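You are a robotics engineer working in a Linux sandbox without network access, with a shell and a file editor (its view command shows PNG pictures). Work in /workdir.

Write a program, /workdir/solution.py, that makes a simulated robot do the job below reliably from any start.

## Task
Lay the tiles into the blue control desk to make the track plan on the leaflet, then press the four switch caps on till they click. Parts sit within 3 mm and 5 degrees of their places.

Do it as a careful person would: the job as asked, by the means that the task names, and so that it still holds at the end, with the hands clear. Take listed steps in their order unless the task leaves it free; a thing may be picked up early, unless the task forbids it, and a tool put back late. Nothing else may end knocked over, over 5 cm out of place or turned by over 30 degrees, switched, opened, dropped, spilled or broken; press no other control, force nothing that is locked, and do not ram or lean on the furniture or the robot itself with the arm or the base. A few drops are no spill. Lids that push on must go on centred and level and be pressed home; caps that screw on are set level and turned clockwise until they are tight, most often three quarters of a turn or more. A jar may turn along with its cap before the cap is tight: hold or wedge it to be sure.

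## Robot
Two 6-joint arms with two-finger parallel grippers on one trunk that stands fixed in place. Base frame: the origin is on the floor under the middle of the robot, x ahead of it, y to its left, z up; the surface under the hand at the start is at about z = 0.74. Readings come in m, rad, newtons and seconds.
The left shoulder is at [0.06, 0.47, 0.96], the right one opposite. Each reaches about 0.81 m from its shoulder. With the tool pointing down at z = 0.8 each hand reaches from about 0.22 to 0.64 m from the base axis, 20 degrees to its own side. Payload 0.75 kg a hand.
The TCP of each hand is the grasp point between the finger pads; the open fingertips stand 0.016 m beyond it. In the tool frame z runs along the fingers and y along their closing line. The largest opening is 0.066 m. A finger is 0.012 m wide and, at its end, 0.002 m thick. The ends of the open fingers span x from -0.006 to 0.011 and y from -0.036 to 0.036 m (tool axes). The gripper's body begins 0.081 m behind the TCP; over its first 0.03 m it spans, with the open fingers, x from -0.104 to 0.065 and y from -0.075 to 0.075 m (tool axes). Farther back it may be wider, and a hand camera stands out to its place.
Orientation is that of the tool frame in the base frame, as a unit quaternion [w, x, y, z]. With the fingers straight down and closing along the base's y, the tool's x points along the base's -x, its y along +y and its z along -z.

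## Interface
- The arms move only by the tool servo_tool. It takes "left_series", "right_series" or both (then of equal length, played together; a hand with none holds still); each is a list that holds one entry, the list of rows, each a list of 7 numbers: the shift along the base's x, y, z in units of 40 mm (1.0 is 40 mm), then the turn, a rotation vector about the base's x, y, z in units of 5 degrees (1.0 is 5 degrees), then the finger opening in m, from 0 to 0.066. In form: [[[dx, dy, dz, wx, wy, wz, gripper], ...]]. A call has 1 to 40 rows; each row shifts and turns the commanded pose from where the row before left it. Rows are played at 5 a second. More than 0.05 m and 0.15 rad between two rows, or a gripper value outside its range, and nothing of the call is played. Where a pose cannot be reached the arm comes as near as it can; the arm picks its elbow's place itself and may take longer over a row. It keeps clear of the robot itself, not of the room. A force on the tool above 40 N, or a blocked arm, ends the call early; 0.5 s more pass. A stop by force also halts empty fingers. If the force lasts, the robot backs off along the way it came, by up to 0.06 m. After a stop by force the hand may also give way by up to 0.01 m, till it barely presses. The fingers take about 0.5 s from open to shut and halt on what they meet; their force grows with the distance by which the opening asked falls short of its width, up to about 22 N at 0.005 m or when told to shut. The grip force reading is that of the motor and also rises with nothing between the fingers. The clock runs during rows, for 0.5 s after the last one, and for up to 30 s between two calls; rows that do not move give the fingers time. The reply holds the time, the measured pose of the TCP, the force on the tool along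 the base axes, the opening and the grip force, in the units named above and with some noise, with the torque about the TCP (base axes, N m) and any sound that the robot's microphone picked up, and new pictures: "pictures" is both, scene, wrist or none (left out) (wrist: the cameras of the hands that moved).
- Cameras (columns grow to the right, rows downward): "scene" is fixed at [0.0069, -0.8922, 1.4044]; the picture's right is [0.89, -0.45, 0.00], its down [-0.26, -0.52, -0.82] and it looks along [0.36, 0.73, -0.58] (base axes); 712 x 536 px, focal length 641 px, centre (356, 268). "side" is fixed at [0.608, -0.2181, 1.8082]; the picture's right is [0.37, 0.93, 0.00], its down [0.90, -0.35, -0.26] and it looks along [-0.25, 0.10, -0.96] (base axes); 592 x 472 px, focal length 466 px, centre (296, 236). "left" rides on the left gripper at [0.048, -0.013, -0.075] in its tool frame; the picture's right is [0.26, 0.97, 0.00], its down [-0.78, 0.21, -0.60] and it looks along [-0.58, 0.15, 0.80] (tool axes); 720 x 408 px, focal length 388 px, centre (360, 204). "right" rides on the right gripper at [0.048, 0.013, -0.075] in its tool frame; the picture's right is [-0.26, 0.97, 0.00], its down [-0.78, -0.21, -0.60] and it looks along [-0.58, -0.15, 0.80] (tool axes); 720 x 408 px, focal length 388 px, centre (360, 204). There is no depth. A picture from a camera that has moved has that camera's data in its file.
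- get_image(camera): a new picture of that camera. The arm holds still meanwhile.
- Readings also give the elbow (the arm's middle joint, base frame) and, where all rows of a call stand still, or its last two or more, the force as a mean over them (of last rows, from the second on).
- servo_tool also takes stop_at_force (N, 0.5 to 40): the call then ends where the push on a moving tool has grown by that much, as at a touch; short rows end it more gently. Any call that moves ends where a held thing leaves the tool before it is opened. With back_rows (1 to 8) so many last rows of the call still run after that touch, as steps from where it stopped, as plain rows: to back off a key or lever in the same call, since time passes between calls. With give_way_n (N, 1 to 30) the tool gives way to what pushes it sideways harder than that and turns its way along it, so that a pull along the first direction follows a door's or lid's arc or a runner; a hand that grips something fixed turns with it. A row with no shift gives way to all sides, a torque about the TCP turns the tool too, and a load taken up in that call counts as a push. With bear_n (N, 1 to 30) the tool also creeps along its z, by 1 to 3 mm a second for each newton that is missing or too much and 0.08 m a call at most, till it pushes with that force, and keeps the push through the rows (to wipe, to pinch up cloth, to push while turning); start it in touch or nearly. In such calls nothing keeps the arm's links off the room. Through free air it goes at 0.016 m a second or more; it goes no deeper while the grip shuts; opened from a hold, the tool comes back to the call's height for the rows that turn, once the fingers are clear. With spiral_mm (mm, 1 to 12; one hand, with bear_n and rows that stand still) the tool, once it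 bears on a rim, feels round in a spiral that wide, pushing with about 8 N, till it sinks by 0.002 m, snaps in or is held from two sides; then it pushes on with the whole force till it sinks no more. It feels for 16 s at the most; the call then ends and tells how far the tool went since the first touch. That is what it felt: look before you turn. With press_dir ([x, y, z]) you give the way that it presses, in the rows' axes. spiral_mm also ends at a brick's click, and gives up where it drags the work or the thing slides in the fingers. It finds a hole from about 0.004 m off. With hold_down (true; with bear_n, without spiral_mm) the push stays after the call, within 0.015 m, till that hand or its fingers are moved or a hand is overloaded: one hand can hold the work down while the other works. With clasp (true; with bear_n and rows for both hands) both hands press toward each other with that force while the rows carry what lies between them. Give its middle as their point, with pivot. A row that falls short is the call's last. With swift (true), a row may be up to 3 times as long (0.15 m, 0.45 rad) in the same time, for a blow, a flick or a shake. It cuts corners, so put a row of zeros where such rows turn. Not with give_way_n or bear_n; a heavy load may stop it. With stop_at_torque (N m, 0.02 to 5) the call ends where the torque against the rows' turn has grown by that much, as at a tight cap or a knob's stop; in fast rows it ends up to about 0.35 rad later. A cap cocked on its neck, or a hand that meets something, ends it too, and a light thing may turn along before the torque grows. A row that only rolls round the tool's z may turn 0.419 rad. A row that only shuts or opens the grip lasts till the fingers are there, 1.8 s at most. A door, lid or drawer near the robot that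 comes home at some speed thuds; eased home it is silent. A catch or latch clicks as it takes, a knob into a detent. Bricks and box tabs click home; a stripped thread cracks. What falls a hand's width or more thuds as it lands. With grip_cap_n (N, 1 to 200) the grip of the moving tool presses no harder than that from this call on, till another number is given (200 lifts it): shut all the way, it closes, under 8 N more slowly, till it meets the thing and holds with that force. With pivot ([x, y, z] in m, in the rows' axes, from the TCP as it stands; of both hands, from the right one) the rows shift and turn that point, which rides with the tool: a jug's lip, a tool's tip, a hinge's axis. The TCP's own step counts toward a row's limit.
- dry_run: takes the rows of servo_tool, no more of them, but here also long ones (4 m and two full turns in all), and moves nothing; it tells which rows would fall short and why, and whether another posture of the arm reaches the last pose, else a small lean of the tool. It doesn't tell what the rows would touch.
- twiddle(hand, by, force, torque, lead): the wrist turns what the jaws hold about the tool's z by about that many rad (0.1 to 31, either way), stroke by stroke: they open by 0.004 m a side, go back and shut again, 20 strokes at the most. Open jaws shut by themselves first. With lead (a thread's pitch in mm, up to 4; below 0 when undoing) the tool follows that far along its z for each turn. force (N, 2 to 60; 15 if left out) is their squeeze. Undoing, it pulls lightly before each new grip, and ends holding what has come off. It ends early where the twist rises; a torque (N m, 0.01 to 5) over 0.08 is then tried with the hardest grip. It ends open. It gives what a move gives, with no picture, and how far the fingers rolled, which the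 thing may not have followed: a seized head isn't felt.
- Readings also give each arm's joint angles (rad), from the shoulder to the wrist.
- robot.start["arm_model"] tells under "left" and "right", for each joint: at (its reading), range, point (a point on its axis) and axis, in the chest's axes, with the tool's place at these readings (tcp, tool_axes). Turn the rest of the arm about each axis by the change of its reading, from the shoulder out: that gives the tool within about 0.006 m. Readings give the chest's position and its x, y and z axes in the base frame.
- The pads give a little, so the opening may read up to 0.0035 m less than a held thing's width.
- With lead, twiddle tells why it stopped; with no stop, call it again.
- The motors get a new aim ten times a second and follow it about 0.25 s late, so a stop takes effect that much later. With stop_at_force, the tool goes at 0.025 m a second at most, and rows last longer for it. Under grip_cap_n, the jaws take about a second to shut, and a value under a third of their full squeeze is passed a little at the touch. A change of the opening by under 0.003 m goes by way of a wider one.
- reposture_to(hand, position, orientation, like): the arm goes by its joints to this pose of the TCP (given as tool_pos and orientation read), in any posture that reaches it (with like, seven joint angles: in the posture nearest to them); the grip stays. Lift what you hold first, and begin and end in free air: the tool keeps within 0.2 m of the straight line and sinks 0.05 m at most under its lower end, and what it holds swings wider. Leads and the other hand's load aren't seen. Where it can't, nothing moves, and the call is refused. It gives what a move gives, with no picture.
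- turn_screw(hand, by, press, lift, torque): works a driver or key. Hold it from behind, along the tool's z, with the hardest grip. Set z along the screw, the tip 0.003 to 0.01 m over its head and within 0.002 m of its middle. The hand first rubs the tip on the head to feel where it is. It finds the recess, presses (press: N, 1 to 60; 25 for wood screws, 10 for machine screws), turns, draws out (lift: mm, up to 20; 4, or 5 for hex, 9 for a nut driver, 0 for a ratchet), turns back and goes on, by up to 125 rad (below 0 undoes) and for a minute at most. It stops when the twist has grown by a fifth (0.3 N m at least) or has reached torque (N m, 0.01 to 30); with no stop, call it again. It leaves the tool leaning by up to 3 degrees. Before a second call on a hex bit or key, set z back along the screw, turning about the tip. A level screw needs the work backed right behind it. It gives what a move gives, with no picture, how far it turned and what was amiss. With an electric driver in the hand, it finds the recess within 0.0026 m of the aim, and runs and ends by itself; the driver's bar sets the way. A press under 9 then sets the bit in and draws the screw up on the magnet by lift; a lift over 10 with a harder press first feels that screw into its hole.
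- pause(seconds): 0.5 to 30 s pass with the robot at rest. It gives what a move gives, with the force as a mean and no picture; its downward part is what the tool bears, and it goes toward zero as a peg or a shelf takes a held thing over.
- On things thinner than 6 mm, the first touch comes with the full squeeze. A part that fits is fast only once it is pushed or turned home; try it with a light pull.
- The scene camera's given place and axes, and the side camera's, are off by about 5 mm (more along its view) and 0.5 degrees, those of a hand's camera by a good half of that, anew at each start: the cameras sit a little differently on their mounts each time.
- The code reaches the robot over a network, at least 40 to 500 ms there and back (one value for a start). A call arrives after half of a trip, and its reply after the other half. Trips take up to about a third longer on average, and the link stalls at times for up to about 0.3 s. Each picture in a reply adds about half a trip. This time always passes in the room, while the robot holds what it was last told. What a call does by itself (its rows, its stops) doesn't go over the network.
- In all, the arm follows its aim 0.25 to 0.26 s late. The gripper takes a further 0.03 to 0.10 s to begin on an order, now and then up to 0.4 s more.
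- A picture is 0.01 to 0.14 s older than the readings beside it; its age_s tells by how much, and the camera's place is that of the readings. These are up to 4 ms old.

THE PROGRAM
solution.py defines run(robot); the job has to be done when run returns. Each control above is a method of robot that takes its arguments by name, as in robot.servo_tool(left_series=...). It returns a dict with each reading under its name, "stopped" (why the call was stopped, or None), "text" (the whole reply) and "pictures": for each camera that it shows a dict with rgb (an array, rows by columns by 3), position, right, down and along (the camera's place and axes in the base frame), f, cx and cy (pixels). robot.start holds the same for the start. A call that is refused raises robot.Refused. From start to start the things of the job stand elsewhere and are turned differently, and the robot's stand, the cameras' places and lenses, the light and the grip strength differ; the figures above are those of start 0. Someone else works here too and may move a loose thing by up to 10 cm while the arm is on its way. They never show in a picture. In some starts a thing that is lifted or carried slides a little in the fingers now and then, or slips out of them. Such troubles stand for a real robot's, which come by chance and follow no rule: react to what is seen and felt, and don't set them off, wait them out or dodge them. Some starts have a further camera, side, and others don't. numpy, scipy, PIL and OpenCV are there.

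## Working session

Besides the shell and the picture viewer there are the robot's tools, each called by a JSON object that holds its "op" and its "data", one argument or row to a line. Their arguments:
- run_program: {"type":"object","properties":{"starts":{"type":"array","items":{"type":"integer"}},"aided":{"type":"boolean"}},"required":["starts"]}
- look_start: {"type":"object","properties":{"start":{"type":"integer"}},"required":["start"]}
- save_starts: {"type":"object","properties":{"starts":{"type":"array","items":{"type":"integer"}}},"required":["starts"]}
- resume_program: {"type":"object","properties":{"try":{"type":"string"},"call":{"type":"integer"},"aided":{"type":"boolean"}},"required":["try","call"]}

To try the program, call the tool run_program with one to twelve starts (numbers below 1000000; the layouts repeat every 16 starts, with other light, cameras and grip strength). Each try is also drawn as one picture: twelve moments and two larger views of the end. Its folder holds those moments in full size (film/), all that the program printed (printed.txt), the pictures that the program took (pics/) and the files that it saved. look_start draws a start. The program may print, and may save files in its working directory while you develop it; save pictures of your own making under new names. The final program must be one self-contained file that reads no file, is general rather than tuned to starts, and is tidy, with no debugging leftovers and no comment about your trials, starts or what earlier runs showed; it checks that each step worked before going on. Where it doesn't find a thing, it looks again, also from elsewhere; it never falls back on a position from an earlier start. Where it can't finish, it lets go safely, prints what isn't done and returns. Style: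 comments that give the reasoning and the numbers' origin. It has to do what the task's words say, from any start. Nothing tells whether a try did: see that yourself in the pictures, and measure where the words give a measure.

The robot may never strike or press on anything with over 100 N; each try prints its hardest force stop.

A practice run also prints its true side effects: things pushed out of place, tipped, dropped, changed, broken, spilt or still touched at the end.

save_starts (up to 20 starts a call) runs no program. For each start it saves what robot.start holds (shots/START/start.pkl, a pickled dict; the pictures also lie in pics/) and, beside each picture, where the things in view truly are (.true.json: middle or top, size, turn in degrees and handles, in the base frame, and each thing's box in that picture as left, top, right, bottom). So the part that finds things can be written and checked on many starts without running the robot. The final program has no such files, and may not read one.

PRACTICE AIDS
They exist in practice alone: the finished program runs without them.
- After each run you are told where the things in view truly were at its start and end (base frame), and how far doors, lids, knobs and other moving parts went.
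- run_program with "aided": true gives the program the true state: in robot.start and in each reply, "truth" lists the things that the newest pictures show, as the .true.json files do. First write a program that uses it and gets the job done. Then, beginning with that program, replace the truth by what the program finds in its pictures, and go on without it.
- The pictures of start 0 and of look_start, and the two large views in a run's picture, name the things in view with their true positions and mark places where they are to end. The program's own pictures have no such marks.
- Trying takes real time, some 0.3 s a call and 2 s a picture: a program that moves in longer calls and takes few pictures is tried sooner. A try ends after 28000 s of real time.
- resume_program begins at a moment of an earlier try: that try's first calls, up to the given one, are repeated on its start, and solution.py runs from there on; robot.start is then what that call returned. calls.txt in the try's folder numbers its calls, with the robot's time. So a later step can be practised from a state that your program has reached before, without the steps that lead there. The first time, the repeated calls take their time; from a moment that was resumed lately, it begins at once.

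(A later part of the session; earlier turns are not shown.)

```bash
cd /workdir && cat src/00_head.py src/10_geom.py src/20_edges.py src/30_models.py
```

```text
"""Lay twelve tiles into the control desk and press the four switch caps on.

The arms' readings are several degrees off, so the hand cameras calibrate them:
every picture of the desk, of a loose part or of the fingers refines one model of
joint offsets and camera mounts.  Each part is then measured where it lies, measured
again in the fingers, set into its place and checked there in a picture.

Lengths are in metres and angles in radians.  A pose is a 4 x 4 matrix; unless told
otherwise it maps a thing's own frame into the base frame.  The frame of a part or of
the desk lies in the middle of its top face, with z up.
"""
import itertools
import math

import cv2
import numpy as np
from scipy.spatial.transform import Rotation

MM = 0.001
DEG = math.pi / 180
UP = np.array([0.0, 0.0, 1.0])
HANDS = ("left", "right")
TABLE_Z = 0.74                      # given in the task

# Sizes of the kit, measured in close pictures of the hand cameras.
PITCH = 46 * MM                     # from pocket to pocket
POCKET_HALF = 18.5 * MM             # a tile's foot has 0.5 mm of play and a 3 mm chamfer
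DESK_HALF = np.array([106.0, 83.0]) * MM
DESK_TOP = TABLE_Z + 26 * MM
PIN_HEIGHT = 22 * MM                # of the switches' pins over the desk
TILE_HALF = 22.5 * MM
TILE_HEIGHT = 22 * MM
HEAD_HEIGHT = 10 * MM               # the wide upper part of a tile, which stays over the desk
CAP_RADIUS = 10 * MM
CAP_DISC = 6.12 * MM                # radius of the grey disc on a cap's top
CAP_HEIGHT = 16 * MM

# The leaflet's plan in the order of its steps: back, middle and front row, each from
# left to right.  The desk's x runs to the right and its y away from the yellow strip.
# Each entry is a tile's kind and how many quarter turns it lies from PRINTS.
PLAN = (
    (("buffer stop", 2), ("platform", 0), ("curve", 1), ("engine shed", 1)),
    (("signal", 0), ("points", 0), ("points", 2), ("mirrored points", 0)),
    (("blank", 0), ("curve", 3), ("straight", 0), ("turntable", 0)),
)
CAP_PLAN = (("black cap", 1, 1), ("black cap", 1, 2), ("black cap", 1, 3), ("green cap", 2, 3))


# ---------------------------------------------------------------- poses

def rot_y(angle):
    c, s = math.cos(angle), math.sin(angle)
    return np.array([[c, 0, s], [0, 1, 0], [-s, 0, c]])


def rot_z(angle):
    c, s = math.cos(angle), math.sin(angle)
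    return np.array([[c, -s, 0], [s, c, 0], [0, 0, 1]])


def make_pose(rotation=None, position=(0, 0, 0)):
    pose = np.eye(4)
    if rotation is not None:
        pose[:3, :3] = rotation
    pose[:3, 3] = position
    return pose


def level_pose(x, y, z, yaw=0.0):
    return make_pose(rot_z(yaw), (x, y, z))


def invert(pose):
    return make_pose(pose[:3, :3].T, -pose[:3, :3].T @ pose[:3, 3])


def apply(pose, points):
    return np.asarray(points) @ pose[:3, :3].T + pose[:3, 3]


def shifted(pose, shift):
    return make_pose(pose[:3, :3], pose[:3, 3] + shift)


def from_vector(vector):
    """The pose of six numbers: a shift and a rotation vector."""
    return make_pose(cv2.Rodrigues(np.array(vector[3:6], float))[0], vector[:3])


def to_vector(pose):
    return np.r_[pose[:3, 3], Rotation.from_matrix(pose[:3, :3]).as_rotvec()]


def yaw_of(pose):
    return math.atan2(pose[1, 0] - pose[0, 1], pose[0, 0] + pose[1, 1])


def tilt_of(pose):
    return math.acos(np.clip(pose[2, 2], -1, 1))


def wrap(angle, period=2 * math.pi):
    return (angle + period / 2) % period - period / 2


def apart(a, b):
    """How far two poses lie from each other, seen from above."""
    return math.hypot(*(a[:2, 3] - b[:2, 3]))


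def adjoint(pose):
    """Carries a small motion (shift, turn) from the pose's own frame into its parent's."""
    rotation = pose[:3, :3]
    x, y, z = pose[:3, 3]
    matrix = np.zeros((6, 6))
    matrix[:3, :3] = matrix[3:, 3:] = rotation
    matrix[:3, 3:] = np.array([[0, -z, y], [z, 0, -x], [-y, x, 0]]) @ rotation
    return matrix


# ---------------------------------------------------------------- kinematics

class Chain:
    """One arm: waist, shoulder, elbow and a wrist whose three axes meet in a point.

    Angles are counted as on the right arm; three of the left arm's axes are mirrored.
    """

    def __init__(self, start, hand):
        model = start["arm_model"][hand]
        self.signs = np.array([-1, 1, 1, -1, 1, -1]) if hand == "left" else np.ones(6)
        shoulder, elbow, wrist = (np.array(model["point"][i]) for i in (1, 3, 5))
        self.shoulder = shoulder + np.round(start["chest position"], 3)
        self.upper = np.linalg.norm(elbow - shoulder)
        self.fore = np.linalg.norm(wrist - elbow)
        self.hand = np.linalg.norm(model["tcp"] - wrist)
        at = self.angles(model["at"])
        forward, _, up = rot_z(-at[0]) @ (elbow - shoulder)
        self.crank = math.atan2(forward, up) - at[1]    # the upper arm is L-shaped
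        self.low, self.high = np.delete(np.array(model["range"]), 2, axis=0).T

    def angles(self, reading):
        """The third of the seven readings belongs to no real joint."""
        return np.delete(np.array(reading, float), 2) * self.signs

    def links(self, q):
        """The tool's pose and, for each joint, a point on its axis and the axis."""
        waist = rot_z(q[0])
        elbow = self.shoulder + waist @ rot_y(q[1] + self.crank)[:, 2] * self.upper
        fore = waist @ rot_y(q[1] + q[2]) @ rot_z(q[3])
        wrist = elbow + fore[:, 2] * self.fore
        tool = fore @ rot_y(q[4]) @ rot_z(q[5])
        points = np.array([self.shoulder, self.shoulder, elbow, wrist, wrist, wrist])
        axes = np.array([UP, waist[:, 1], waist[:, 1], fore[:, 2], fore[:, 1], tool[:, 2]])
        return make_pose(tool, wrist + tool[:, 2] * self.hand), points, axes

    def forward(self, q):
        return self.links(q)[0]

    def jacobian(self, q, point):
        """How a point of the tool's frame shifts, and how the tool turns, with each joint."""
        tool, pivots, axes = self.links(q)
        return np.c_[np.cross(axes, apply(tool, point) - pivots), axes].T

    def inverse(self, tools):
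        """Joint angles, elbow up, for one or many poses; out of reach, the elbow is straight."""
        x, y, z = np.moveaxis(tools[..., :3, 3] - tools[..., :3, 2] * self.hand - self.shoulder, -1, 0)
        cosine = (x * x + y * y + z * z - self.upper ** 2 - self.fore ** 2) / (2 * self.upper * self.fore)
        bend = np.arccos(np.clip(cosine, -1, 1))
        waist = np.arctan2(y, x)
        shoulder = (np.arctan2(np.hypot(x, y), z) - self.crank
                    - np.arctan2(self.fore * np.sin(bend), self.upper + self.fore * np.cos(bend)))
        elbow = bend + self.crank
        # The rows of the tool's rotation, taken into the forearm's frame.
        x, y, z = np.moveaxis(tools[..., :3, :3], (-2, -1), (0, 1))
        x, y = x * np.cos(waist) + y * np.sin(waist), y * np.cos(waist) - x * np.sin(waist)
        pitch = shoulder + elbow
        x, z = x * np.cos(pitch) - z * np.sin(pitch), z * np.cos(pitch) + x * np.sin(pitch)
        return np.stack([waist, shoulder, elbow, np.arctan2(y[2], x[2]),
                         np.arccos(np.clip(z[2], -1, 1)), np.arctan2(z[1], -z[0])], axis=-1)


# ---------------------------------------------------------------- pictures and edges
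# A thing's outline is an array of samples.  Each row holds a point, the edge's direction
# and three weights on red, green and blue.  The weighted sum is higher on the left of the
# edge than on its right, so a shape that stands out is drawn counterclockwise.

def line_edge(a, b, weights, step=1.5 * MM):
    a, b = np.array(a, float), np.array(b, float)
    length = np.linalg.norm(b - a)
    count = max(1, round(length / step))
    shares = np.arange(1, count + 1)[:, None] / (count + 1)
    return np.hstack([a + shares * (b - a), np.tile(np.r_[(b - a) / length, weights], (count, 1))])


def polygon_edges(corners, z, weights, step=1.5 * MM):
    corners = [(x, y, z) for x, y in corners]
    return np.vstack([line_edge(a, b, weights, step) for a, b in zip(corners, corners[1:] + corners[:1])])


def disc(radius, centre=(0, 0)):
    angles = np.arange(0, 360, 10) * DEG
    return np.c_[np.cos(angles), np.sin(angles)] * radius + centre


def box(x0, x1, y0, y1):
    return np.array([(x0, y0), (x1, y0), (x1, y1), (x0, y1)], float)


def square(half):
    return box(-half, half, -half, half)


def sample(image, pixels):
    """The image at an array of (column, row) places, shaped rows x columns x 2."""
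    pixels = np.clip(pixels, -9, 9999).astype(np.float32)
    return cv2.remap(image, pixels, None, cv2.INTER_LINEAR, borderMode=cv2.BORDER_REPLICATE)


class View:
    """One picture.  For a hand's camera it also keeps the joint angles it was taken at."""

    def __init__(self, picture, hand=None, q=None, opening=None):
        self.rgb = cv2.GaussianBlur(np.asarray(picture["rgb"], np.float32), (0, 0), 0.7)
        self.focal = picture["f"]
        self.centre = np.array([picture["cx"], picture["cy"]]) - 0.5
        axes = np.array([picture["right"], picture["down"], picture["along"]]).T
        self.camera = make_pose(Rotation.from_matrix(axes).as_matrix(), picture["position"])
        self.hand, self.q, self.opening = hand, q, opening
        self.uncover()

    def uncover(self):
        self.clear = np.zeros(self.rgb.shape[:2], np.uint8)
        self.clear[3:-3, 3:-3] = 1

    def cover(self, points, margin):
        """Leave out the polygon through points (camera frame), widened by some pixels."""
        polygon = [np.round(self.project(points)).astype(np.int32)]
        cv2.fillPoly(self.clear, polygon, 0)
        cv2.polylines(self.clear, polygon, True, 0, 2 * margin)

    def project(self, points):
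        return points[..., :2] / np.maximum(points[..., 2:], MM) * self.focal + self.centre

    def pixels_of(self, points):
        return self.project(apply(invert(self.camera), points))

    def shows(self, pixels):
        rows, columns = self.clear.shape
        return self.clear[np.clip(pixels[..., 1] + 0.5, 0, rows - 1).astype(int),
                          np.clip(pixels[..., 0] + 0.5, 0, columns - 1).astype(int)] > 0

    def from_above(self, area, z, cell):
        """The picture redrawn on a level plane: colours, where they are valid, and places."""
        x0, x1, y0, y1 = area
        x, y = np.meshgrid(np.arange(x0, x1, cell), np.arange(y0, y1, cell))
        places = np.dstack([x, y, np.full_like(x, z)])
        pixels = self.pixels_of(places)
        return sample(self.rgb, pixels), self.shows(pixels), places

    def normals(self, edges, pose):
        """Where samples fall in the picture, and the unit steps to their left."""
        points = apply(pose, edges[:, :3])
        pixels = self.project(points)
        along = self.project(points + edges[:, 3:6] @ pose[:3, :3].T * 1e-5) - pixels
        along /= np.linalg.norm(along, axis=1, keepdims=True) + 1e-12
        return pixels, np.c_[along[:, 1], -along[:, 0]]

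    def find_edges(self, edges, pixels, normals, radius):
        """For each sample: how far off the edge lies, its strength, and its brighter side."""
        steps = np.arange(-radius - 3, radius + 4)
        colours = sample(self.rgb, pixels[:, None] + steps[:, None] * normals[:, None])
        profile = np.einsum("nsc,nc->ns", colours, edges[:, 6:9])
        slope = profile[:, 2:] - profile[:, :-2]
        inner = slope[:, 2:-2]
        peaks = inner * (inner >= slope[:, 1:-3]) * (inner >= slope[:, 3:-1])
        peaks = peaks * (1 - 0.5 * (steps[3:-3] / (radius + 0.5)) ** 2)
        row, best = np.arange(len(edges)), peaks.argmax(1) + 2
        around = np.arange(-2, 3)
        hump = np.maximum(slope[row[:, None], best[:, None] + around] - 0.4 * slope[row, best, None], 1e-9)
        left, right = colours[row, best + 3].sum(1) + 10, colours[row, best - 1].sum(1) + 10
        return steps[best + 1] + hump @ around / hump.sum(1), peaks.max(1), (left - right) / (left + right)


MIN_CONTRAST = 7            # grey levels over two pixels; the grain stays under it
BLOOM = (0.6, 0.15)         # pixels by which full white spreads over black: mean and spread


class Fit:
    """An outline fitted to a view.  Its pose is given in the camera's frame.

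    spread tells how far the pose may stray from the guess, along and about its own axes.
    quality is the share of the visible samples that lie on an edge.
    """

    def __init__(self, view, edges, guess, spread, radii=(8, 4, 2, 2)):
        self.pose, self.info = guess, np.zeros((6, 6))
        self.quality, self.visible, self.count = 0.0, 0.0, 0
        prior = np.diag(1 / np.r_[spread, BLOOM[1]] ** 2)
        bloom = BLOOM[0]
        for radius in radii:
            pixels, normals = view.normals(edges, self.pose)
            shown = view.shows(pixels)
            if shown.sum() < 8:
                return
            pixels, normals, points = pixels[shown], normals[shown], edges[shown, :3]
            offset, strength, brighter = view.find_edges(edges[shown], pixels, normals, radius)
            found = pixels + normals * offset[:, None]
            for step in range(4):
                seen = apply(self.pose, points)
                miss = ((found - view.project(seen)) * normals).sum(1) + bloom * brighter
                slope = np.c_[normals, -(normals * seen[:, :2]).sum(1) / seen[:, 2]]
                slope = slope * view.focal / seen[:, 2:] @ self.pose[:3, :3]
                jacobian = np.c_[slope, np.cross(points, slope), -brighter]
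                # Neighbouring samples share their errors: each counts as good to half a pixel.
                weight = 4 * (strength > MIN_CONTRAST) / (1 + (miss / max(0.8, radius * 0.6 ** step)) ** 2) ** 2
                info = jacobian.T @ (jacobian * weight[:, None])
                pull = np.r_[to_vector(invert(self.pose) @ guess), BLOOM[0] - bloom]
                change = np.linalg.solve(info + prior, jacobian.T @ (weight * miss) + prior @ pull)
                self.pose, bloom = self.pose @ from_vector(change), bloom + change[6]
        self.info = info[:6, :6] - np.outer(info[6, :6], info[6, :6]) / (info[6, 6] + prior[6, 6])
        self.count = int(((strength > MIN_CONTRAST) & (abs(miss) < 1.0)).sum())
        self.quality, self.visible = self.count / shown.sum(), shown.mean()


def search_fit(view, edges, guess, spread, enough=0.8, tries=12, radii=(12, 6, 3, 2)):
    """The best of several fits that begin around the guess."""
    random = np.random.default_rng(0)
    best = Fit(view, edges, guess, spread, radii)
    for _ in range(tries):
        if best.quality >= enough:
            break
        fit = Fit(view, edges, guess @ from_vector(random.normal(size=6) * spread), spread, radii)
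        if fit.count * fit.quality > best.count * best.quality:
            best = fit
    return best


def spread_of(shift, height, tilt, turn):
    """A spread for Fit from millimetres and degrees."""
    return np.array([shift * MM, shift * MM, height * MM, tilt * DEG, tilt * DEG, turn * DEG])


def behind(eye, points, pose, half, height):
    """Which points a square block hides from the eye.  The block hangs under its pose."""
    to_block = invert(pose)
    eye, points = apply(to_block, eye), apply(to_block, points)
    ray = points - eye + 1e-12
    a, b = (np.array([-half, -half, -height]) - eye) / ray, (np.array([half, half, 0]) - eye) / ray
    return np.minimum(a, b).max(1) < np.minimum(np.maximum(a, b).min(1), 1)


# ---------------------------------------------------------------- what things look like

def cell_pose(row, column):
    """A pocket's mouth in the desk's frame; row 0 is the back row."""
    return level_pose((column - 1.5) * PITCH, (1 - row) * PITCH, 0)


CELLS = list(itertools.product(range(3), range(4)))
STRIP = box(-60, 60, -81, -72) * MM         # the yellow strip along the desk's front
DESK_EDGES = np.vstack(
    [polygon_edges(square(1) * DESK_HALF, 0, (-0.7, 0, 0.8), step=2.5 * MM),
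     polygon_edges(STRIP, 0.3 * MM, (0.7, 0.3, -0.3), step=2.5 * MM)]
    + [polygon_edges(square(POCKET_HALF) + cell_pose(*cell)[:2, 3], 0, (0.2, -0.3, -1), step=2.5 * MM)
       for cell in CELLS])

# One finger in the tool's frame, in mm from its pad, traced in the hand camera's picture:
# down the far edge, over the tip, up the near edge and round the knuckle.
FINGER = np.array([(-32.5, 9, -74), (-11.55, 3, -14), (-1.05, 0, 16), (8.8, 0, 16), (8.8, 2.1, 16),
                   (13.8, 12.85, -9), (19, 23.6, -34), (23, 27, -41), (23, 70, -41), (-32, 70, -74)]) * MM


def finger_outline(side, opening):
    return (FINGER + (0, opening / 2, 0)) * (1, side, 1)


def finger_edges(opening):
    edges = []
    for side in (1, -1):
        points = finger_outline(side, opening)
        edges += [line_edge(points[i], points[i + 1], np.full(3, side / 3), step=1.2 * MM) for i in (1, 2, 4)]
    return np.vstack(edges)


def find_desk(view, area, yaws):
    """The place in the area where the picture best matches a blue plate with dark pockets."""
    cell = 4 * MM
    colours, valid, places = view.from_above(area, DESK_TOP, cell)
    red, green, blue = np.moveaxis(colours + 8, 2, 0)
    wood = valid & (red > 1.3 * blue)
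    is_blue = np.float32(valid & (blue > 1.15 * red) & (green > 1.05 * red))
    is_dark = np.float32(valid & (red < 0.55 * np.median(red[wood] if wood.any() else red)))
    u, v = np.meshgrid(*[np.arange(-38, 39) * cell] * 2)
    best_score, best = -math.inf, None
    for yaw in yaws:
        x, y = u * math.cos(yaw) + v * math.sin(yaw), v * math.cos(yaw) - u * math.sin(yaw)
        outside = np.maximum(abs(x) - DESK_HALF[0], abs(y) - DESK_HALF[1])
        pockets = ((outside < -18 * MM) & (abs(wrap(x - PITCH / 2, PITCH)) < POCKET_HALF)
                   & (abs(wrap(y, PITCH)) < POCKET_HALF))
        strip = (abs(x) < STRIP[1, 0]) & (y > STRIP[0, 1]) & (y < STRIP[2, 1])
        plate = (outside < 0) & ~pockets & ~strip
        around = (outside > 8 * MM) & (outside < 25 * MM)
        pockets, strip, plate, around = (np.float32(m / m.sum()) for m in (pockets, strip, plate, around))
        score = (cv2.filter2D(is_blue, -1, plate - 0.5 * (around + pockets) - 0.3 * strip)
                 + cv2.filter2D(is_dark, -1, 0.3 * (pockets - around - strip)))
        if score.max() > best_score:
            best_score, best = score.max(), level_pose(*places.reshape(-1, 3)[score.argmax()], yaw)
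    return best
```

```bash
cd /workdir && cat src/35_parts.py src/40_calib.py
```

```text
# The tiles' prints, in mm.  An ink is given by its share of the ground's red, green and blue.
BLACK, HOLE = (0.3, 0.3, 0.32), (0.2, 0.2, 0.2)
RED, YELLOW, BLUE, GREEN = (1.03, 0.37, 0.37), (1.15, 0.92, 0.3), (0.39, 0.54, 0.9), (0.4, 0.7, 0.48)
TRACK = box(-23, 23, -3, 3)
BRANCH = np.array([(-22.5, 3), (-22.5, -3), (-19.7, -3), (3, 19.7), (3, 22.5), (-3, 22.5)])
PRINTS = {
    "blank": [],
    "straight": [(BLACK, TRACK)],
    "curve": [(BLACK, BRANCH)],
    "buffer stop": [(BLACK, box(-23, 8, -3, 3)), (RED, box(8, 14, -11, 11))],
    "engine shed": [(BLACK, box(-23, -6, -3, 3)), (BLUE, box(-6, 18, -14, 14))],
    "platform": [(BLACK, TRACK), (YELLOW, box(-20, 20, 7, 18))],
    "signal": [(BLACK, TRACK), (BLACK, box(-12, 3, -13.7, -11.3)), (RED, disc(6.5, (9, -12.5)))],
    "points": [(BLACK, TRACK), (BLACK, BRANCH * (1, -1)), (HOLE, disc(5.5))],
    "mirrored points": [(BLACK, TRACK), (BLACK, BRANCH), (HOLE, disc(5.5))],
    "turntable": [(GREEN, disc(18.5)), ((1, 1, 1), disc(14)), (BLACK, box(-23, -6, -3, 3)), (HOLE, disc(5.5))],
}
SAME_AFTER = {"blank": 1, "straight": 2}        # quarter turns that leave a print as it was


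def is_tile(kind):
    return kind in PRINTS


def height_of(kind):
    return TILE_HEIGHT if is_tile(kind) else CAP_HEIGHT


def half_of(kind):
    return TILE_HALF if is_tile(kind) else CAP_RADIUS


def ink_at(kind, places, blur):
    """A print's colours at an array of places on the tile, blurred over some mm."""
    image = np.ones((400, 400, 3), np.float32)          # 8 pixels to the mm
    for ink, corners in PRINTS[kind]:
        cv2.fillPoly(image, [np.round(corners * 8 + 200).astype(np.int32)], ink)
    return sample(cv2.GaussianBlur(image, (0, 0), 8 * blur), places / MM * 8 + 200)


def print_edges(kind):
    """The edges within a print that no other ink covers."""
    if not PRINTS[kind]:
        return np.zeros((0, 9))
    edges = np.vstack([polygon_edges(corners * MM, 0, (0, 0, 0)) for _, corners in PRINTS[kind]])
    aside = np.c_[-edges[:, 4], edges[:, 3]] * MM
    left, right = ink_at(kind, np.array([edges[:, :2] + aside, edges[:, :2] - aside]), 0.1)
    contrast = abs(left - right).sum(1, keepdims=True)
    edges[:, 6:] = (left - right) / (contrast + 1e-9)
    return edges[(contrast[:, 0] > 0.8) & (abs(edges[:, :2]).max(1) < TILE_HALF - 1.5 * MM)]


TILE_OUTLINE = polygon_edges(square(TILE_HALF), 0, (0, 0.4, 0.6))   # wood lacks green and blue
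TILE_EDGES = {kind: np.vstack([TILE_OUTLINE, print_edges(kind)]) for kind in PRINTS}
TILE_GRID = np.dstack(np.meshgrid(*[np.linspace(-19.5, 19.5, 27) * MM] * 2, 0))
TILE_LOOKS = {(kind, turns): ink_at(kind, (TILE_GRID @ rot_z(turns * 90 * DEG))[..., :2], 0.9)
              for kind in PRINTS for turns in range(SAME_AFTER.get(kind, 4))}


CAP_EDGES = polygon_edges(disc(CAP_DISC), 0, (1, 0, 0))


def edges_of(kind):
    return TILE_EDGES.get(kind, CAP_EDGES)


def cap_outline(pose):
    """A cap's edges when it has this pose in the camera's frame."""
    # Black and green are both poor in red.  A cap's outline runs round the far side of
    # its shoulder, which lies 2 mm under its top, and round the near side of its base.
    eye = invert(pose)[:2, 3]
    dark = (-1, 0, 0)
    shoulder, base = (polygon_edges(disc(CAP_RADIUS), z, dark) for z in (-2 * MM, -CAP_HEIGHT + 0.3 * MM))
    near = base[:, :2] @ eye > CAP_RADIUS ** 2
    edges = [CAP_EDGES, shoulder[~near], base[near]]
    for i in np.flatnonzero(near != np.roll(near, 1)):
        a, b = (shoulder[i], base[i]) if near[i] else (base[i], shoulder[i])
        edges.append(line_edge(a[:3], b[:3], dark))
    return np.vstack(edges)


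LAST = []  # DEV
class Part:
    def __init__(self, kind, pose):
        self.kind, self.pose = kind, pose


def name_tile(view, pose):
    """The tile whose print shows at this pose, turned as its print is; None if none does."""
    pixels = view.pixels_of(apply(pose, TILE_GRID))
    colours, shown = sample(view.rgb, pixels), view.shows(pixels)
    if shown.mean() < 0.5:
        return None
    colours = colours[shown]
    ground = np.median(colours[colours.min(1) >= np.percentile(colours.min(1), 60)], axis=0) + 1
    colours = (colours / ground).ravel()
    # The hand casts soft shadows: the light may vary over the tile as a quadratic.
    x, y = np.repeat(TILE_GRID[shown, :2] / TILE_HALF, 3, axis=0).T
    shades = np.c_[np.ones_like(x), x, y, x * x, x * y, y * y]
    misses = {}
    for key, look in TILE_LOOKS.items():
        lit = shades * look[shown].reshape(-1, 1)
        misses[key] = ((lit @ np.linalg.solve(lit.T @ lit, lit.T @ colours) - colours) ** 2).mean()
    kind, turns = min(misses, key=misses.get)
    LAST[:] = kind, misses[kind, turns] ** 0.5, sorted(misses.values())[1] ** 0.5, ground.min() / ground.max()  # DEV
    if misses[kind, turns] > 0.11 ** 2 or ground.min() < 0.72 * ground.max():
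        return None
    return Part(kind, pose @ level_pose(0, 0, 0, turns * 90 * DEG))


def name_cap(view, pose):
    """The cap that shows at this pose; None if there is no grey disc in a darker rim."""
    rings = np.array([np.c_[disc(radius), np.zeros(36)] for radius in (3.5 * MM, 8.2 * MM)])
    middle, rim = np.median(sample(view.rgb, view.pixels_of(apply(pose, rings))), axis=1)
    if rim[0] > 0.75 * middle[0] or middle.min() < 0.7 * middle.max():
        return None
    return Part("green cap" if rim[1] > 1.15 * max(rim[0], rim[2]) else "black cap", pose)


def peaks_of(score, floor, width):
    """The row and column of each place that beats the floor and its surroundings."""
    return map(tuple, np.argwhere((score > floor) & (score >= cv2.dilate(score, np.ones((width, width))))))


def find_tiles(view, area):
    """The level tiles on the table: squares of the right size that carry a known print."""
    half = 15
    colours, valid, places = view.from_above(area, TABLE_Z + TILE_HEIGHT, TILE_HALF / half)
    light = np.log(colours @ np.float32([0, 0.4, 0.6]) + 10)
    slope_x, slope_y = (cv2.Sobel(light, -1, *order, scale=1 / 8) * valid for order in ((1, 0), (0, 1)))
    u, v = np.meshgrid(*[np.arange(-22, 23)] * 2)
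    scores = []
    for yaw in np.arange(0, 90, 6) * DEG:
        sides = []
        for angle in yaw + np.arange(4) * 90 * DEG:
            c, s = math.cos(angle), math.sin(angle)
            line = np.maximum(1 - abs(u * c + v * s - half), 0) * (abs(v * c - u * s) < half - 1)
            inward = -(slope_x * c + slope_y * s) - abs(slope_y * c - slope_x * s)
            sides.append(cv2.filter2D(np.clip(inward / 0.06, 0, 1), -1, np.float32(line / line.sum())))
        scores.append(sum(sides) / 4)
    scores = np.array(scores)
    for peak in peaks_of(scores.max(0), 0.55, half):
        guess = level_pose(*places[peak], scores[:, peak[0], peak[1]].argmax() * 6 * DEG)
        fit = Fit(view, TILE_OUTLINE, invert(view.camera) @ guess, spread_of(3, 1, 0.3, 4), (6, 4, 2, 2))
        part = name_tile(view, view.camera @ fit.pose)
        if part and fit.quality > 0.55 and fit.visible > 0.85:
            yield part


def find_caps(view, area):
    """The upright caps on the table: bright discs in dark rings."""
    colours, valid, places = view.from_above(area, TABLE_Z + CAP_HEIGHT, MM)
    light = np.log(colours[..., 0] + 10)
    u, v = np.meshgrid(*[np.arange(-10, 11)] * 2)
    radius, sector = np.hypot(u, v) * MM, np.arctan2(v, u) // (60 * DEG) % 6

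    def mean_over(mask):
        return cv2.filter2D(light, -1, np.float32(mask / mask.sum()))

    rim = np.max([mean_over((abs(radius - 8.3 * MM) < MM) & (sector == i)) for i in range(6)], axis=0)
    for peak in peaks_of((mean_over(radius < 5.5 * MM) - rim) * valid, 0.15, 21):
        guess = invert(view.camera) @ level_pose(*places[peak])
        fit = Fit(view, cap_outline(guess), guess, spread_of(2, 1, 0.3, 0.1), (4, 2, 2))
        part = name_cap(view, view.camera @ fit.pose)
        if part and fit.quality > 0.65 and fit.visible > 0.75:
            yield part


# ---------------------------------------------------------------- calibration

class Calibration:
    """The joint offsets and camera mounts of both arms and the desk's pose, by least squares.

    The unknowns are, for each hand, six offsets and six numbers for its camera's mount,
    and then the desk's x, y, z and yaw.
    """

    # Spreads after the task's figures: 2 to 6 degrees at the hand, some mm at its camera.
    ARM_SPREAD = np.r_[0.02, 0.02, 0.02, 0.05, 0.03, 0.06, 3 * MM, 3 * MM, 5 * MM, np.full(3, 0.35 * DEG)]
    DESK_SPREAD = np.array([50 * MM, 50 * MM, 1 * MM, 10 * DEG])
    WOBBLE = spread_of(0.3, 0.3, 0.12, 0.12)    # what this model leaves unexplained of a camera's pose

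    def __init__(self, start, chains):
        self.chains = chains
        self.values = np.zeros(28)
        self.expected = np.zeros(28)
        self.sightings = []
        self.given_mounts = {
            hand: invert(chain.forward(chain.angles(start["arm_model"][hand]["at"])))
            @ View(start["pictures"][hand]).camera for hand, chain in chains.items()}

    @staticmethod
    def slots(hand):
        first = 12 * HANDS.index(hand)
        return slice(first, first + 6), slice(first + 6, first + 12)

    def offsets(self, hand):
        return self.values[self.slots(hand)[0]]

    def mount(self, hand):
        return self.given_mounts[hand] @ from_vector(self.values[self.slots(hand)[1]])

    def tool(self, hand, q):
        """Where the tool truly is when the joints read q."""
        return self.chains[hand].forward(q + self.offsets(hand))

    @property
    def desk(self):
        return level_pose(*self.values[24:])

    def expect_desk(self, pose):
        self.values[24:] = self.expected[24:] = pose[0, 3], pose[1, 3], DESK_TOP, yaw_of(pose)

    def add(self, view, fit, of_desk):
        """Take in a fit of the desk, or else of the fingers."""
        carry = adjoint(invert(fit.pose)) * self.WOBBLE
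        info = fit.info @ np.linalg.inv(np.eye(6) + carry @ carry.T @ fit.info)
        self.sightings.append((view.hand, view.q if of_desk else None, invert(fit.pose), info))
        for _ in range(8):
            if self.improve() < 0.5 * MM:
                break

    def improve(self):
        prior = 1 / np.r_[self.ARM_SPREAD, self.ARM_SPREAD, self.DESK_SPREAD] ** 2
        normal, gradient = np.diag(prior), prior * (self.values - self.expected)
        desk, mounts = self.desk, {hand: self.mount(hand) for hand in HANDS}
        for hand, q, seen, info in self.sightings:
            offset_slots, mount_slots = self.slots(hand)
            jacobian = np.zeros((6, 28))
            camera = mounts[hand]               # in the frame of what was seen
            if q is not None:
                tool, points, axes = self.chains[hand].links(q + self.offsets(hand))
                camera = invert(desk) @ tool @ camera
                jacobian[:, offset_slots] = -adjoint(invert(desk)) @ np.c_[np.cross(points, axes), axes].T
                jacobian[:3, 24:27], jacobian[5, 27] = desk[:3, :3].T, 1
            jacobian[:, mount_slots] = -adjoint(camera)
            miss = to_vector(seen @ invert(camera))
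            weighted = jacobian.T @ info / math.sqrt(1 + miss @ info @ miss / 25)
            normal += weighted @ jacobian
            gradient += weighted @ miss
        change = np.linalg.solve(normal, gradient)
        self.values -= change
        return abs(change).max()
```

```bash
cd /workdir && cat src/50_room.py src/60_arm.py
```

```text
# ---------------------------------------------------------------- what the hands must keep clear of

FAR = 9.0
LEAFLET = (0.42, 0.297)         # an A3 sheet, which covers its easel
EASEL_LEAN = 30 * DEG
# What stands round the desk, in the desk's frame, triangulated from the two fixed cameras.
OTHER_EASEL = level_pose(0.625, 0.154, TABLE_Z - DESK_TOP)
FURNITURE = np.array([[(-FAR, 0.355, -FAR), (FAR, FAR, FAR)],           # the wall
                      [(-FAR, 0.273, 0.254), (-0.008, FAR, FAR)],       # the window and its sill
                      [(-FAR, -0.15, -FAR), (-0.40, 0.06, 0.035)],      # a pile of shirts
                      [(0.505, -0.09, -FAR), (FAR, 0.005, 0.035)]])     # a model turntable
PLATFORM = np.array([(-FAR, -FAR, -FAR), (0.165, FAR, 0.875)])          # under the arms; base frame

# Balls that enclose the hand: x, y, z in the tool's frame and the radius.
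HAND_BALLS = np.array([(-100, 12, -115, 25), (-100, -12, -115, 25),     # the bracket on its back
                       (0, 48, -92, 36), (0, -48, -92, 36),             # the fingers' rail
                       (44, 0, -85, 28),                                # the camera
                       (0, 0, -150, 40), (0, 0, -200, 45),              # motor and wrist
                       (2, 42, -48, 25), (2, -42, -48, 25),             # the knuckles
                       (3, 34, -10, 12), (3, -34, -10, 12)]) * MM


def box_distance(points, low, high):
    beyond = np.maximum(np.maximum(low - points, points - high), 0)
    return np.sqrt(np.einsum("...i,...i", beyond, beyond))


def part_distance(part, points):
    half = half_of(part.kind)
    return box_distance(apply(invert(part.pose), points), (-half, -half, -height_of(part.kind)), (half, half, 0))


def easel_distance(foot, width, points):
    """An easel is a wedge behind its board; its pose lies in the middle of the board's foot."""
    local = apply(invert(foot), points)
    return np.maximum(box_distance(local, (-width / 2, 0, -FAR), (width / 2, FAR, 0.27)),
                      local @ (0, -math.cos(EASEL_LEAN), math.sin(EASEL_LEAN)))


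def carried(tools, points):
    """Where points of the tool's frame lie, for one or many poses of the tool."""
    return points @ np.swapaxes(tools[..., :3, :3], -1, -2) + tools[..., None, :3, 3]


class Room:
    def __init__(self, calibration):
        self.calibration = calibration
        # The leaflet stands somewhere behind the desk: till it is seen, it is taken as wider and nearer.
        self.easel, self.easel_width = level_pose(0, 0.11, TABLE_Z - DESK_TOP), 0.7

    def furniture_distance(self, points):
        desk = self.calibration.desk
        local = apply(invert(desk), points)
        return np.min([easel_distance(desk @ self.easel, self.easel_width, points),
                       easel_distance(desk @ OTHER_EASEL, LEAFLET[0], points), box_distance(points, *PLATFORM)]
                      + [box_distance(local, *piece) for piece in FURNITURE], axis=0)

    def desk_distance(self, points):
        return box_distance(apply(invert(self.calibration.desk), points), np.r_[-DESK_HALF, -FAR], np.r_[DESK_HALF, 0])

    def clearance(self, tools):
        return (self.furniture_distance(carried(tools, HAND_BALLS[:, :3])) - HAND_BALLS[:, 3]).min(-1)

    def in_sight(self, eye, points):
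        """Which points neither the furniture nor the desk hides from the eye."""
        rays = points + np.linspace(0, 0.8, 12)[:, None, None] ** 2 * (eye - points)
        return (np.minimum(self.furniture_distance(rays) - 5 * MM, self.desk_distance(rays)) > 0).all(0)

    def find_leaflet(self, views):
        """Set the easel where paper borders on wood: first along its foot, then at its sides."""
        outline = polygon_edges(box(-LEAFLET[0] / 2, LEAFLET[0] / 2, 0, LEAFLET[1]), 0, (0, 0, 0), step=8 * MM)
        board = from_vector([0, 0, 2 * MM, 90 * DEG - EASEL_LEAN, 0, 0])

        def best(edges, poses):
            scores, inward = 0, np.cross(UP, edges[:, 3:6]) * 2 * MM
            sides = [carried(self.calibration.desk @ poses @ board, edges[:, :3] + way) for way in (inward, -inward)]
            for view in views:
                inside, outside = (view.pixels_of(side) for side in sides)
                contrast = (sample(view.rgb, inside) - sample(view.rgb, outside)) @ (-0.5, 0, 1)
                scores += (np.clip(contrast, 0, 30) * view.shows(inside) * view.shows(outside)).sum(1)
            return poses[scores.argmax()]

        foot = best(outline[outline[:, 1] == 0], np.array([
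            level_pose(0, y * MM, TABLE_Z - DESK_TOP, yaw * DEG)
            for y in np.arange(95, 200, 1.5) for yaw in np.arange(-8, 8, 0.4)]))
        self.easel = best(outline[(outline[:, 1] > 0) & (outline[:, 1] < LEAFLET[1] / 2)],
                          np.array([foot @ level_pose(x * MM, 0, 0) for x in range(-130, 130)]))
        self.easel_width = LEAFLET[0]
        note("leaflet", show(self.easel))  # DEV


# ---------------------------------------------------------------- moving an arm

DOWN = np.diag([-1.0, 1.0, -1.0])
WIDE_OPEN = 0.066
CRUISE_Z = DESK_TOP + 82 * MM       # a carried tile then passes 25 mm over the desk's pins and caps
# Friction holds each joint till its aim is this far off, to either side: found by
# reversing the joints in small steps.
PLAY = np.array([2.5, 13, 7, 2, 2.5, 2]) / 1000
STIFFNESS = np.array([140, 140, 140, 40, 40, 40])       # N m a radian, from the force readings


def tool_rotation(yaw, tilt):
    """Fingers down, then tilted about their closing line; above 0 the camera looks more steeply."""
    return rot_z(yaw) @ rot_y(tilt) @ DOWN


def at_cruise(tools):
    raised = tools.copy()
    raised[..., 2, 3] = np.maximum(raised[..., 2, 3], CRUISE_Z)
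    return raised


class Arm:
    """One arm.  Its poses are true ones, by the calibration; its angles are as the joints read.

    The robot takes steps from its last aim, and the joints trail that aim.  The slack is the
    share of the trailing that is due to friction and changes sides when a joint reverses.
    """

    def __init__(self, robot, hand, calibration, room):
        self.robot, self.hand, self.calibration, self.room = robot, hand, calibration, room
        self.chain = calibration.chains[hand]
        self.read(robot.start)
        self.aim, self.slack = self.q, np.zeros(6)
        self.opening = min(self.width, WIDE_OPEN)

    def read(self, reply):
        self.q = self.chain.angles(reply[self.hand + "_joint angles"])
        # The tool's pose is told more finely than the joints' angles are.
        rotation = Rotation.from_quat(np.roll(reply[self.hand + "_orientation"], -1)).as_matrix()
        fine = self.chain.inverse(make_pose(rotation, reply[self.hand + "_tool_pos"]))
        if abs(fine - self.q).max() < 0.02:
            self.q = fine
        self.width = reply[self.hand + "_gripper_width"]

    @property
    def tool(self):
        return self.calibration.tool(self.hand, self.q)

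    def angles_for(self, tools):
        return self.chain.inverse(tools) - self.calibration.offsets(self.hand)

    def strain(self, tools):
        """0 for easy poses, more near the limits of the arm or the room, infinite beyond them."""
        q = self.angles_for(tools)
        margins = np.array([
            (q[..., 2] - self.chain.crank - 0.33) / 0.25,       # a straight elbow loses a freedom,
            (q[..., 4] - 0.25) / 0.25,                          # and so does a straight wrist
            (np.minimum(q - self.chain.low, self.chain.high - q).min(-1) - 0.08) / 0.15,
            (self.room.clearance(tools) - 4 * MM) / (22 * MM)])
        return np.where(margins < 0, np.inf, 2 * np.maximum(1 - margins, 0) ** 2).sum(0)

    def send(self, steps, **options):
        """Play rows of shifts and turns; tell whether all of them were played."""
        rows = [[*(step[:3] / 0.04).tolist(), *(step[3:] / (5 * DEG)).tolist(), float(self.opening)] for step in steps]
        reply = self.robot.servo_tool(**{self.hand + "_series": [rows]}, **options)
        self.read(reply)
        self.reply = reply
        return not reply["stopped"] and "out of reach" not in reply["text"]

    def follow(self, path, pace=1.0):
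        """Go through a list of joint angles, easing in and out; tell whether the arm got through."""
        path = np.vstack([self.q, path])
        slacks = [self.slack]
        for change in np.diff(path, axis=0):
            slacks.append(np.where(abs(change) > 0.0004, np.sign(change) * PLAY, slacks[-1]))
        aims = self.aim + (path - self.q) + (np.array(slacks) - self.slack)
        # A row may be 0.05 m or 0.15 rad long.
        steps = self.steps_through(aims)
        lengths = np.maximum(np.linalg.norm(steps[:, :3], axis=1) / 0.04, np.linalg.norm(steps[:, 3:], axis=1) / 0.12)
        marks = np.r_[0, np.cumsum(lengths + 1e-6)] / pace
        speeds = np.r_[0, 0.5, np.ones(max(0, math.ceil(marks[-1] - 1))), 0.5]
        aims = np.array([np.interp(np.cumsum(speeds) / speeds.sum() * marks[-1], marks, a) for a in aims.T]).T
        steps = self.steps_through(aims)
        for first in range(0, len(steps), 40):
            if not self.send(steps[first:first + 40]):
                self.aim = self.q
                return False
        self.aim, self.slack = aims[-1], slacks[-1]
        return True

    def steps_through(self, aims):
        poses = np.array([self.chain.forward(q) for q in aims])
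        turns = poses[1:, :3, :3] @ np.swapaxes(poses[:-1, :3, :3], 1, 2)
        return np.c_[np.diff(poses[:, :3, 3], axis=0), Rotation.from_matrix(turns).as_rotvec()]

    def line(self, start, goal):
        """Joint angles along the straight way between two poses near each other."""
        change = to_vector(invert(start) @ goal)
        count = math.ceil(np.linalg.norm(change[:3]) / (15 * MM) + 1e-6)
        return self.angles_for(np.array([start @ from_vector(change * (i + 1) / count) for i in range(count)]))

    def move(self, goal, pace=0.4):
        return self.follow(self.line(self.tool, goal), pace)

    def go_directly(self, q):
        return self.follow(np.linspace(self.q, q, 30)[1:])

    def swing(self, first, last, pull, lift):
        """A way between two postures that keeps its height, drawn in and raised in its middle."""
        heights = [self.calibration.tool(self.hand, q)[2, 3] for q in (first, last)]
        path = []
        for share in np.linspace(0, 1, math.ceil(abs(last - first).max() / 0.06) + 2)[1:]:
            bump = min(1.0, 1.5 * math.sin(math.pi * share))
            q = first + (last - first) * share + np.array([0, 0, 1, 0, 0, 0]) * pull * bump
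            for _ in range(3):
                position = self.calibration.tool(self.hand, q)[:3, 3]
                too_high = position[2] - np.interp(share, (0, 1), heights) - lift * bump
                q[1] += too_high / max(0.15, math.hypot(*(position - self.chain.shoulder)[:2]))
            path.append(q)

    def travel(self, goal):
        """Up to cruising height, across by the plainest way that clears the furniture, and down."""
        up, down = self.line(self.tool, at_cruise(self.tool)), self.line(at_cruise(goal), goal)
        best_room, best = -math.inf, None
        for lift, pull in itertools.product((0, 0.05, 0.1), (0, 0.2, -0.2, 0.45, -0.45, 0.7)):
            across = self.swing(up[-1], self.angles_for(at_cruise(goal)), pull, lift)
            if pull and across[:, 2].min() < self.chain.crank + 0.33:
                continue
            tools = np.array([self.calibration.tool(self.hand, q) for q in across])
            room = min(20 * MM, self.room.clearance(tools).min())
            if room > best_room + 2 * MM:
                best_room, best = room, across
            if best_room >= 18 * MM:
                break
        note("travel", self.hand, goal[:3, 3] * 1000, "room %.0f" % (best_room * 1000))  # DEV
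        return self.follow(np.vstack([up, best, down]))

    def levers(self, point):
        """How a point of the tool's frame moves with each joint."""
        return self.chain.jacobian(self.q + self.calibration.offsets(self.hand), point)[:3]

    def lean(self, offsets):
        """Play rows of small joint offsets from the present aim."""
        aims = self.aim + np.vstack([np.zeros(6), offsets])
        self.aim = aims[-1] if self.send(self.steps_through(aims)) else self.q

    def press(self, point, force):
        """Bear down harder with a point of the tool, by so many newtons.

        A mere downward shift of the aim would also push outward, with two thirds of that force.
        """
        self.lean(np.linspace(0, -force * self.levers(point)[2] / STIFFNESS, 2 + math.ceil(abs(force) / 2))[1:])

    def rub(self, point, radius):
        """Spiral out and come back, with the wrist alone, so that the arm's push stays as it is."""
        shares = np.linspace(0, 1, 33)[1:, None]
        spiral = radius * (0.25 + 0.75 * shares) * np.c_[np.cos(shares * 8 * math.pi), np.sin(shares * 8 * math.pi)]
        offsets = np.zeros((len(spiral) + 1, 6))
        offsets[:-1, 3:5] = spiral @ np.linalg.inv(self.levers(point)[:2, 3:5]).T
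        self.lean(offsets)

    def nudge(self, point, target, **options):
        """Bring a point of the tool's frame to a target a few mm away, as exactly as the arm can.

        The robot follows small turns only roughly, so this uses a pure shift: the one which,
        once each joint's play is taken up, moves the point as far as is wanted.
        """
        wanted = target - apply(self.tool, point)
        to_joints = np.linalg.inv(self.chain.jacobian(self.aim, np.zeros(3)))[:, :3]
        to_point = self.levers(point)
        shift = wanted.copy()
        for _ in range(300):
            pushed = self.slack + to_joints @ shift
            slack = np.clip(pushed, -PLAY, PLAY)
            shift += 0.3 * (wanted - to_point @ (pushed - 0.9 * slack))
        count = max(2, math.ceil(np.linalg.norm(shift) / (4 * MM)))
        done = self.send([np.r_[shift / count, 0, 0, 0]] * count, **options)
        self.aim = self.chain.inverse(shifted(self.chain.forward(self.aim), shift)) if done else self.q
        self.slack = slack
        note("  nudge", wanted * 1000, "shift", shift * 1000, "left", (target - apply(self.tool, point)) * 1000, "slack", slack * 1000)  # DEV
        return done

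    def set_fingers(self, opening):
        self.opening = opening
        self.send([np.zeros(6)] * 2)

    def look(self):
        self.send([np.zeros(6)], pictures="wrist")
        view = View(self.reply["pictures"][self.hand], self.hand, self.q, self.width)
        self.place_view(view)
        return view

    def place_view(self, view):
        """Give a view its calibrated pose and leave the fingers out of it."""
        mount = self.calibration.mount(self.hand)
        view.camera = self.calibration.tool(self.hand, view.q) @ mount
        view.uncover()
        for side in (1, -1):
            view.cover(apply(invert(mount), finger_outline(side, view.opening)), 4)
```

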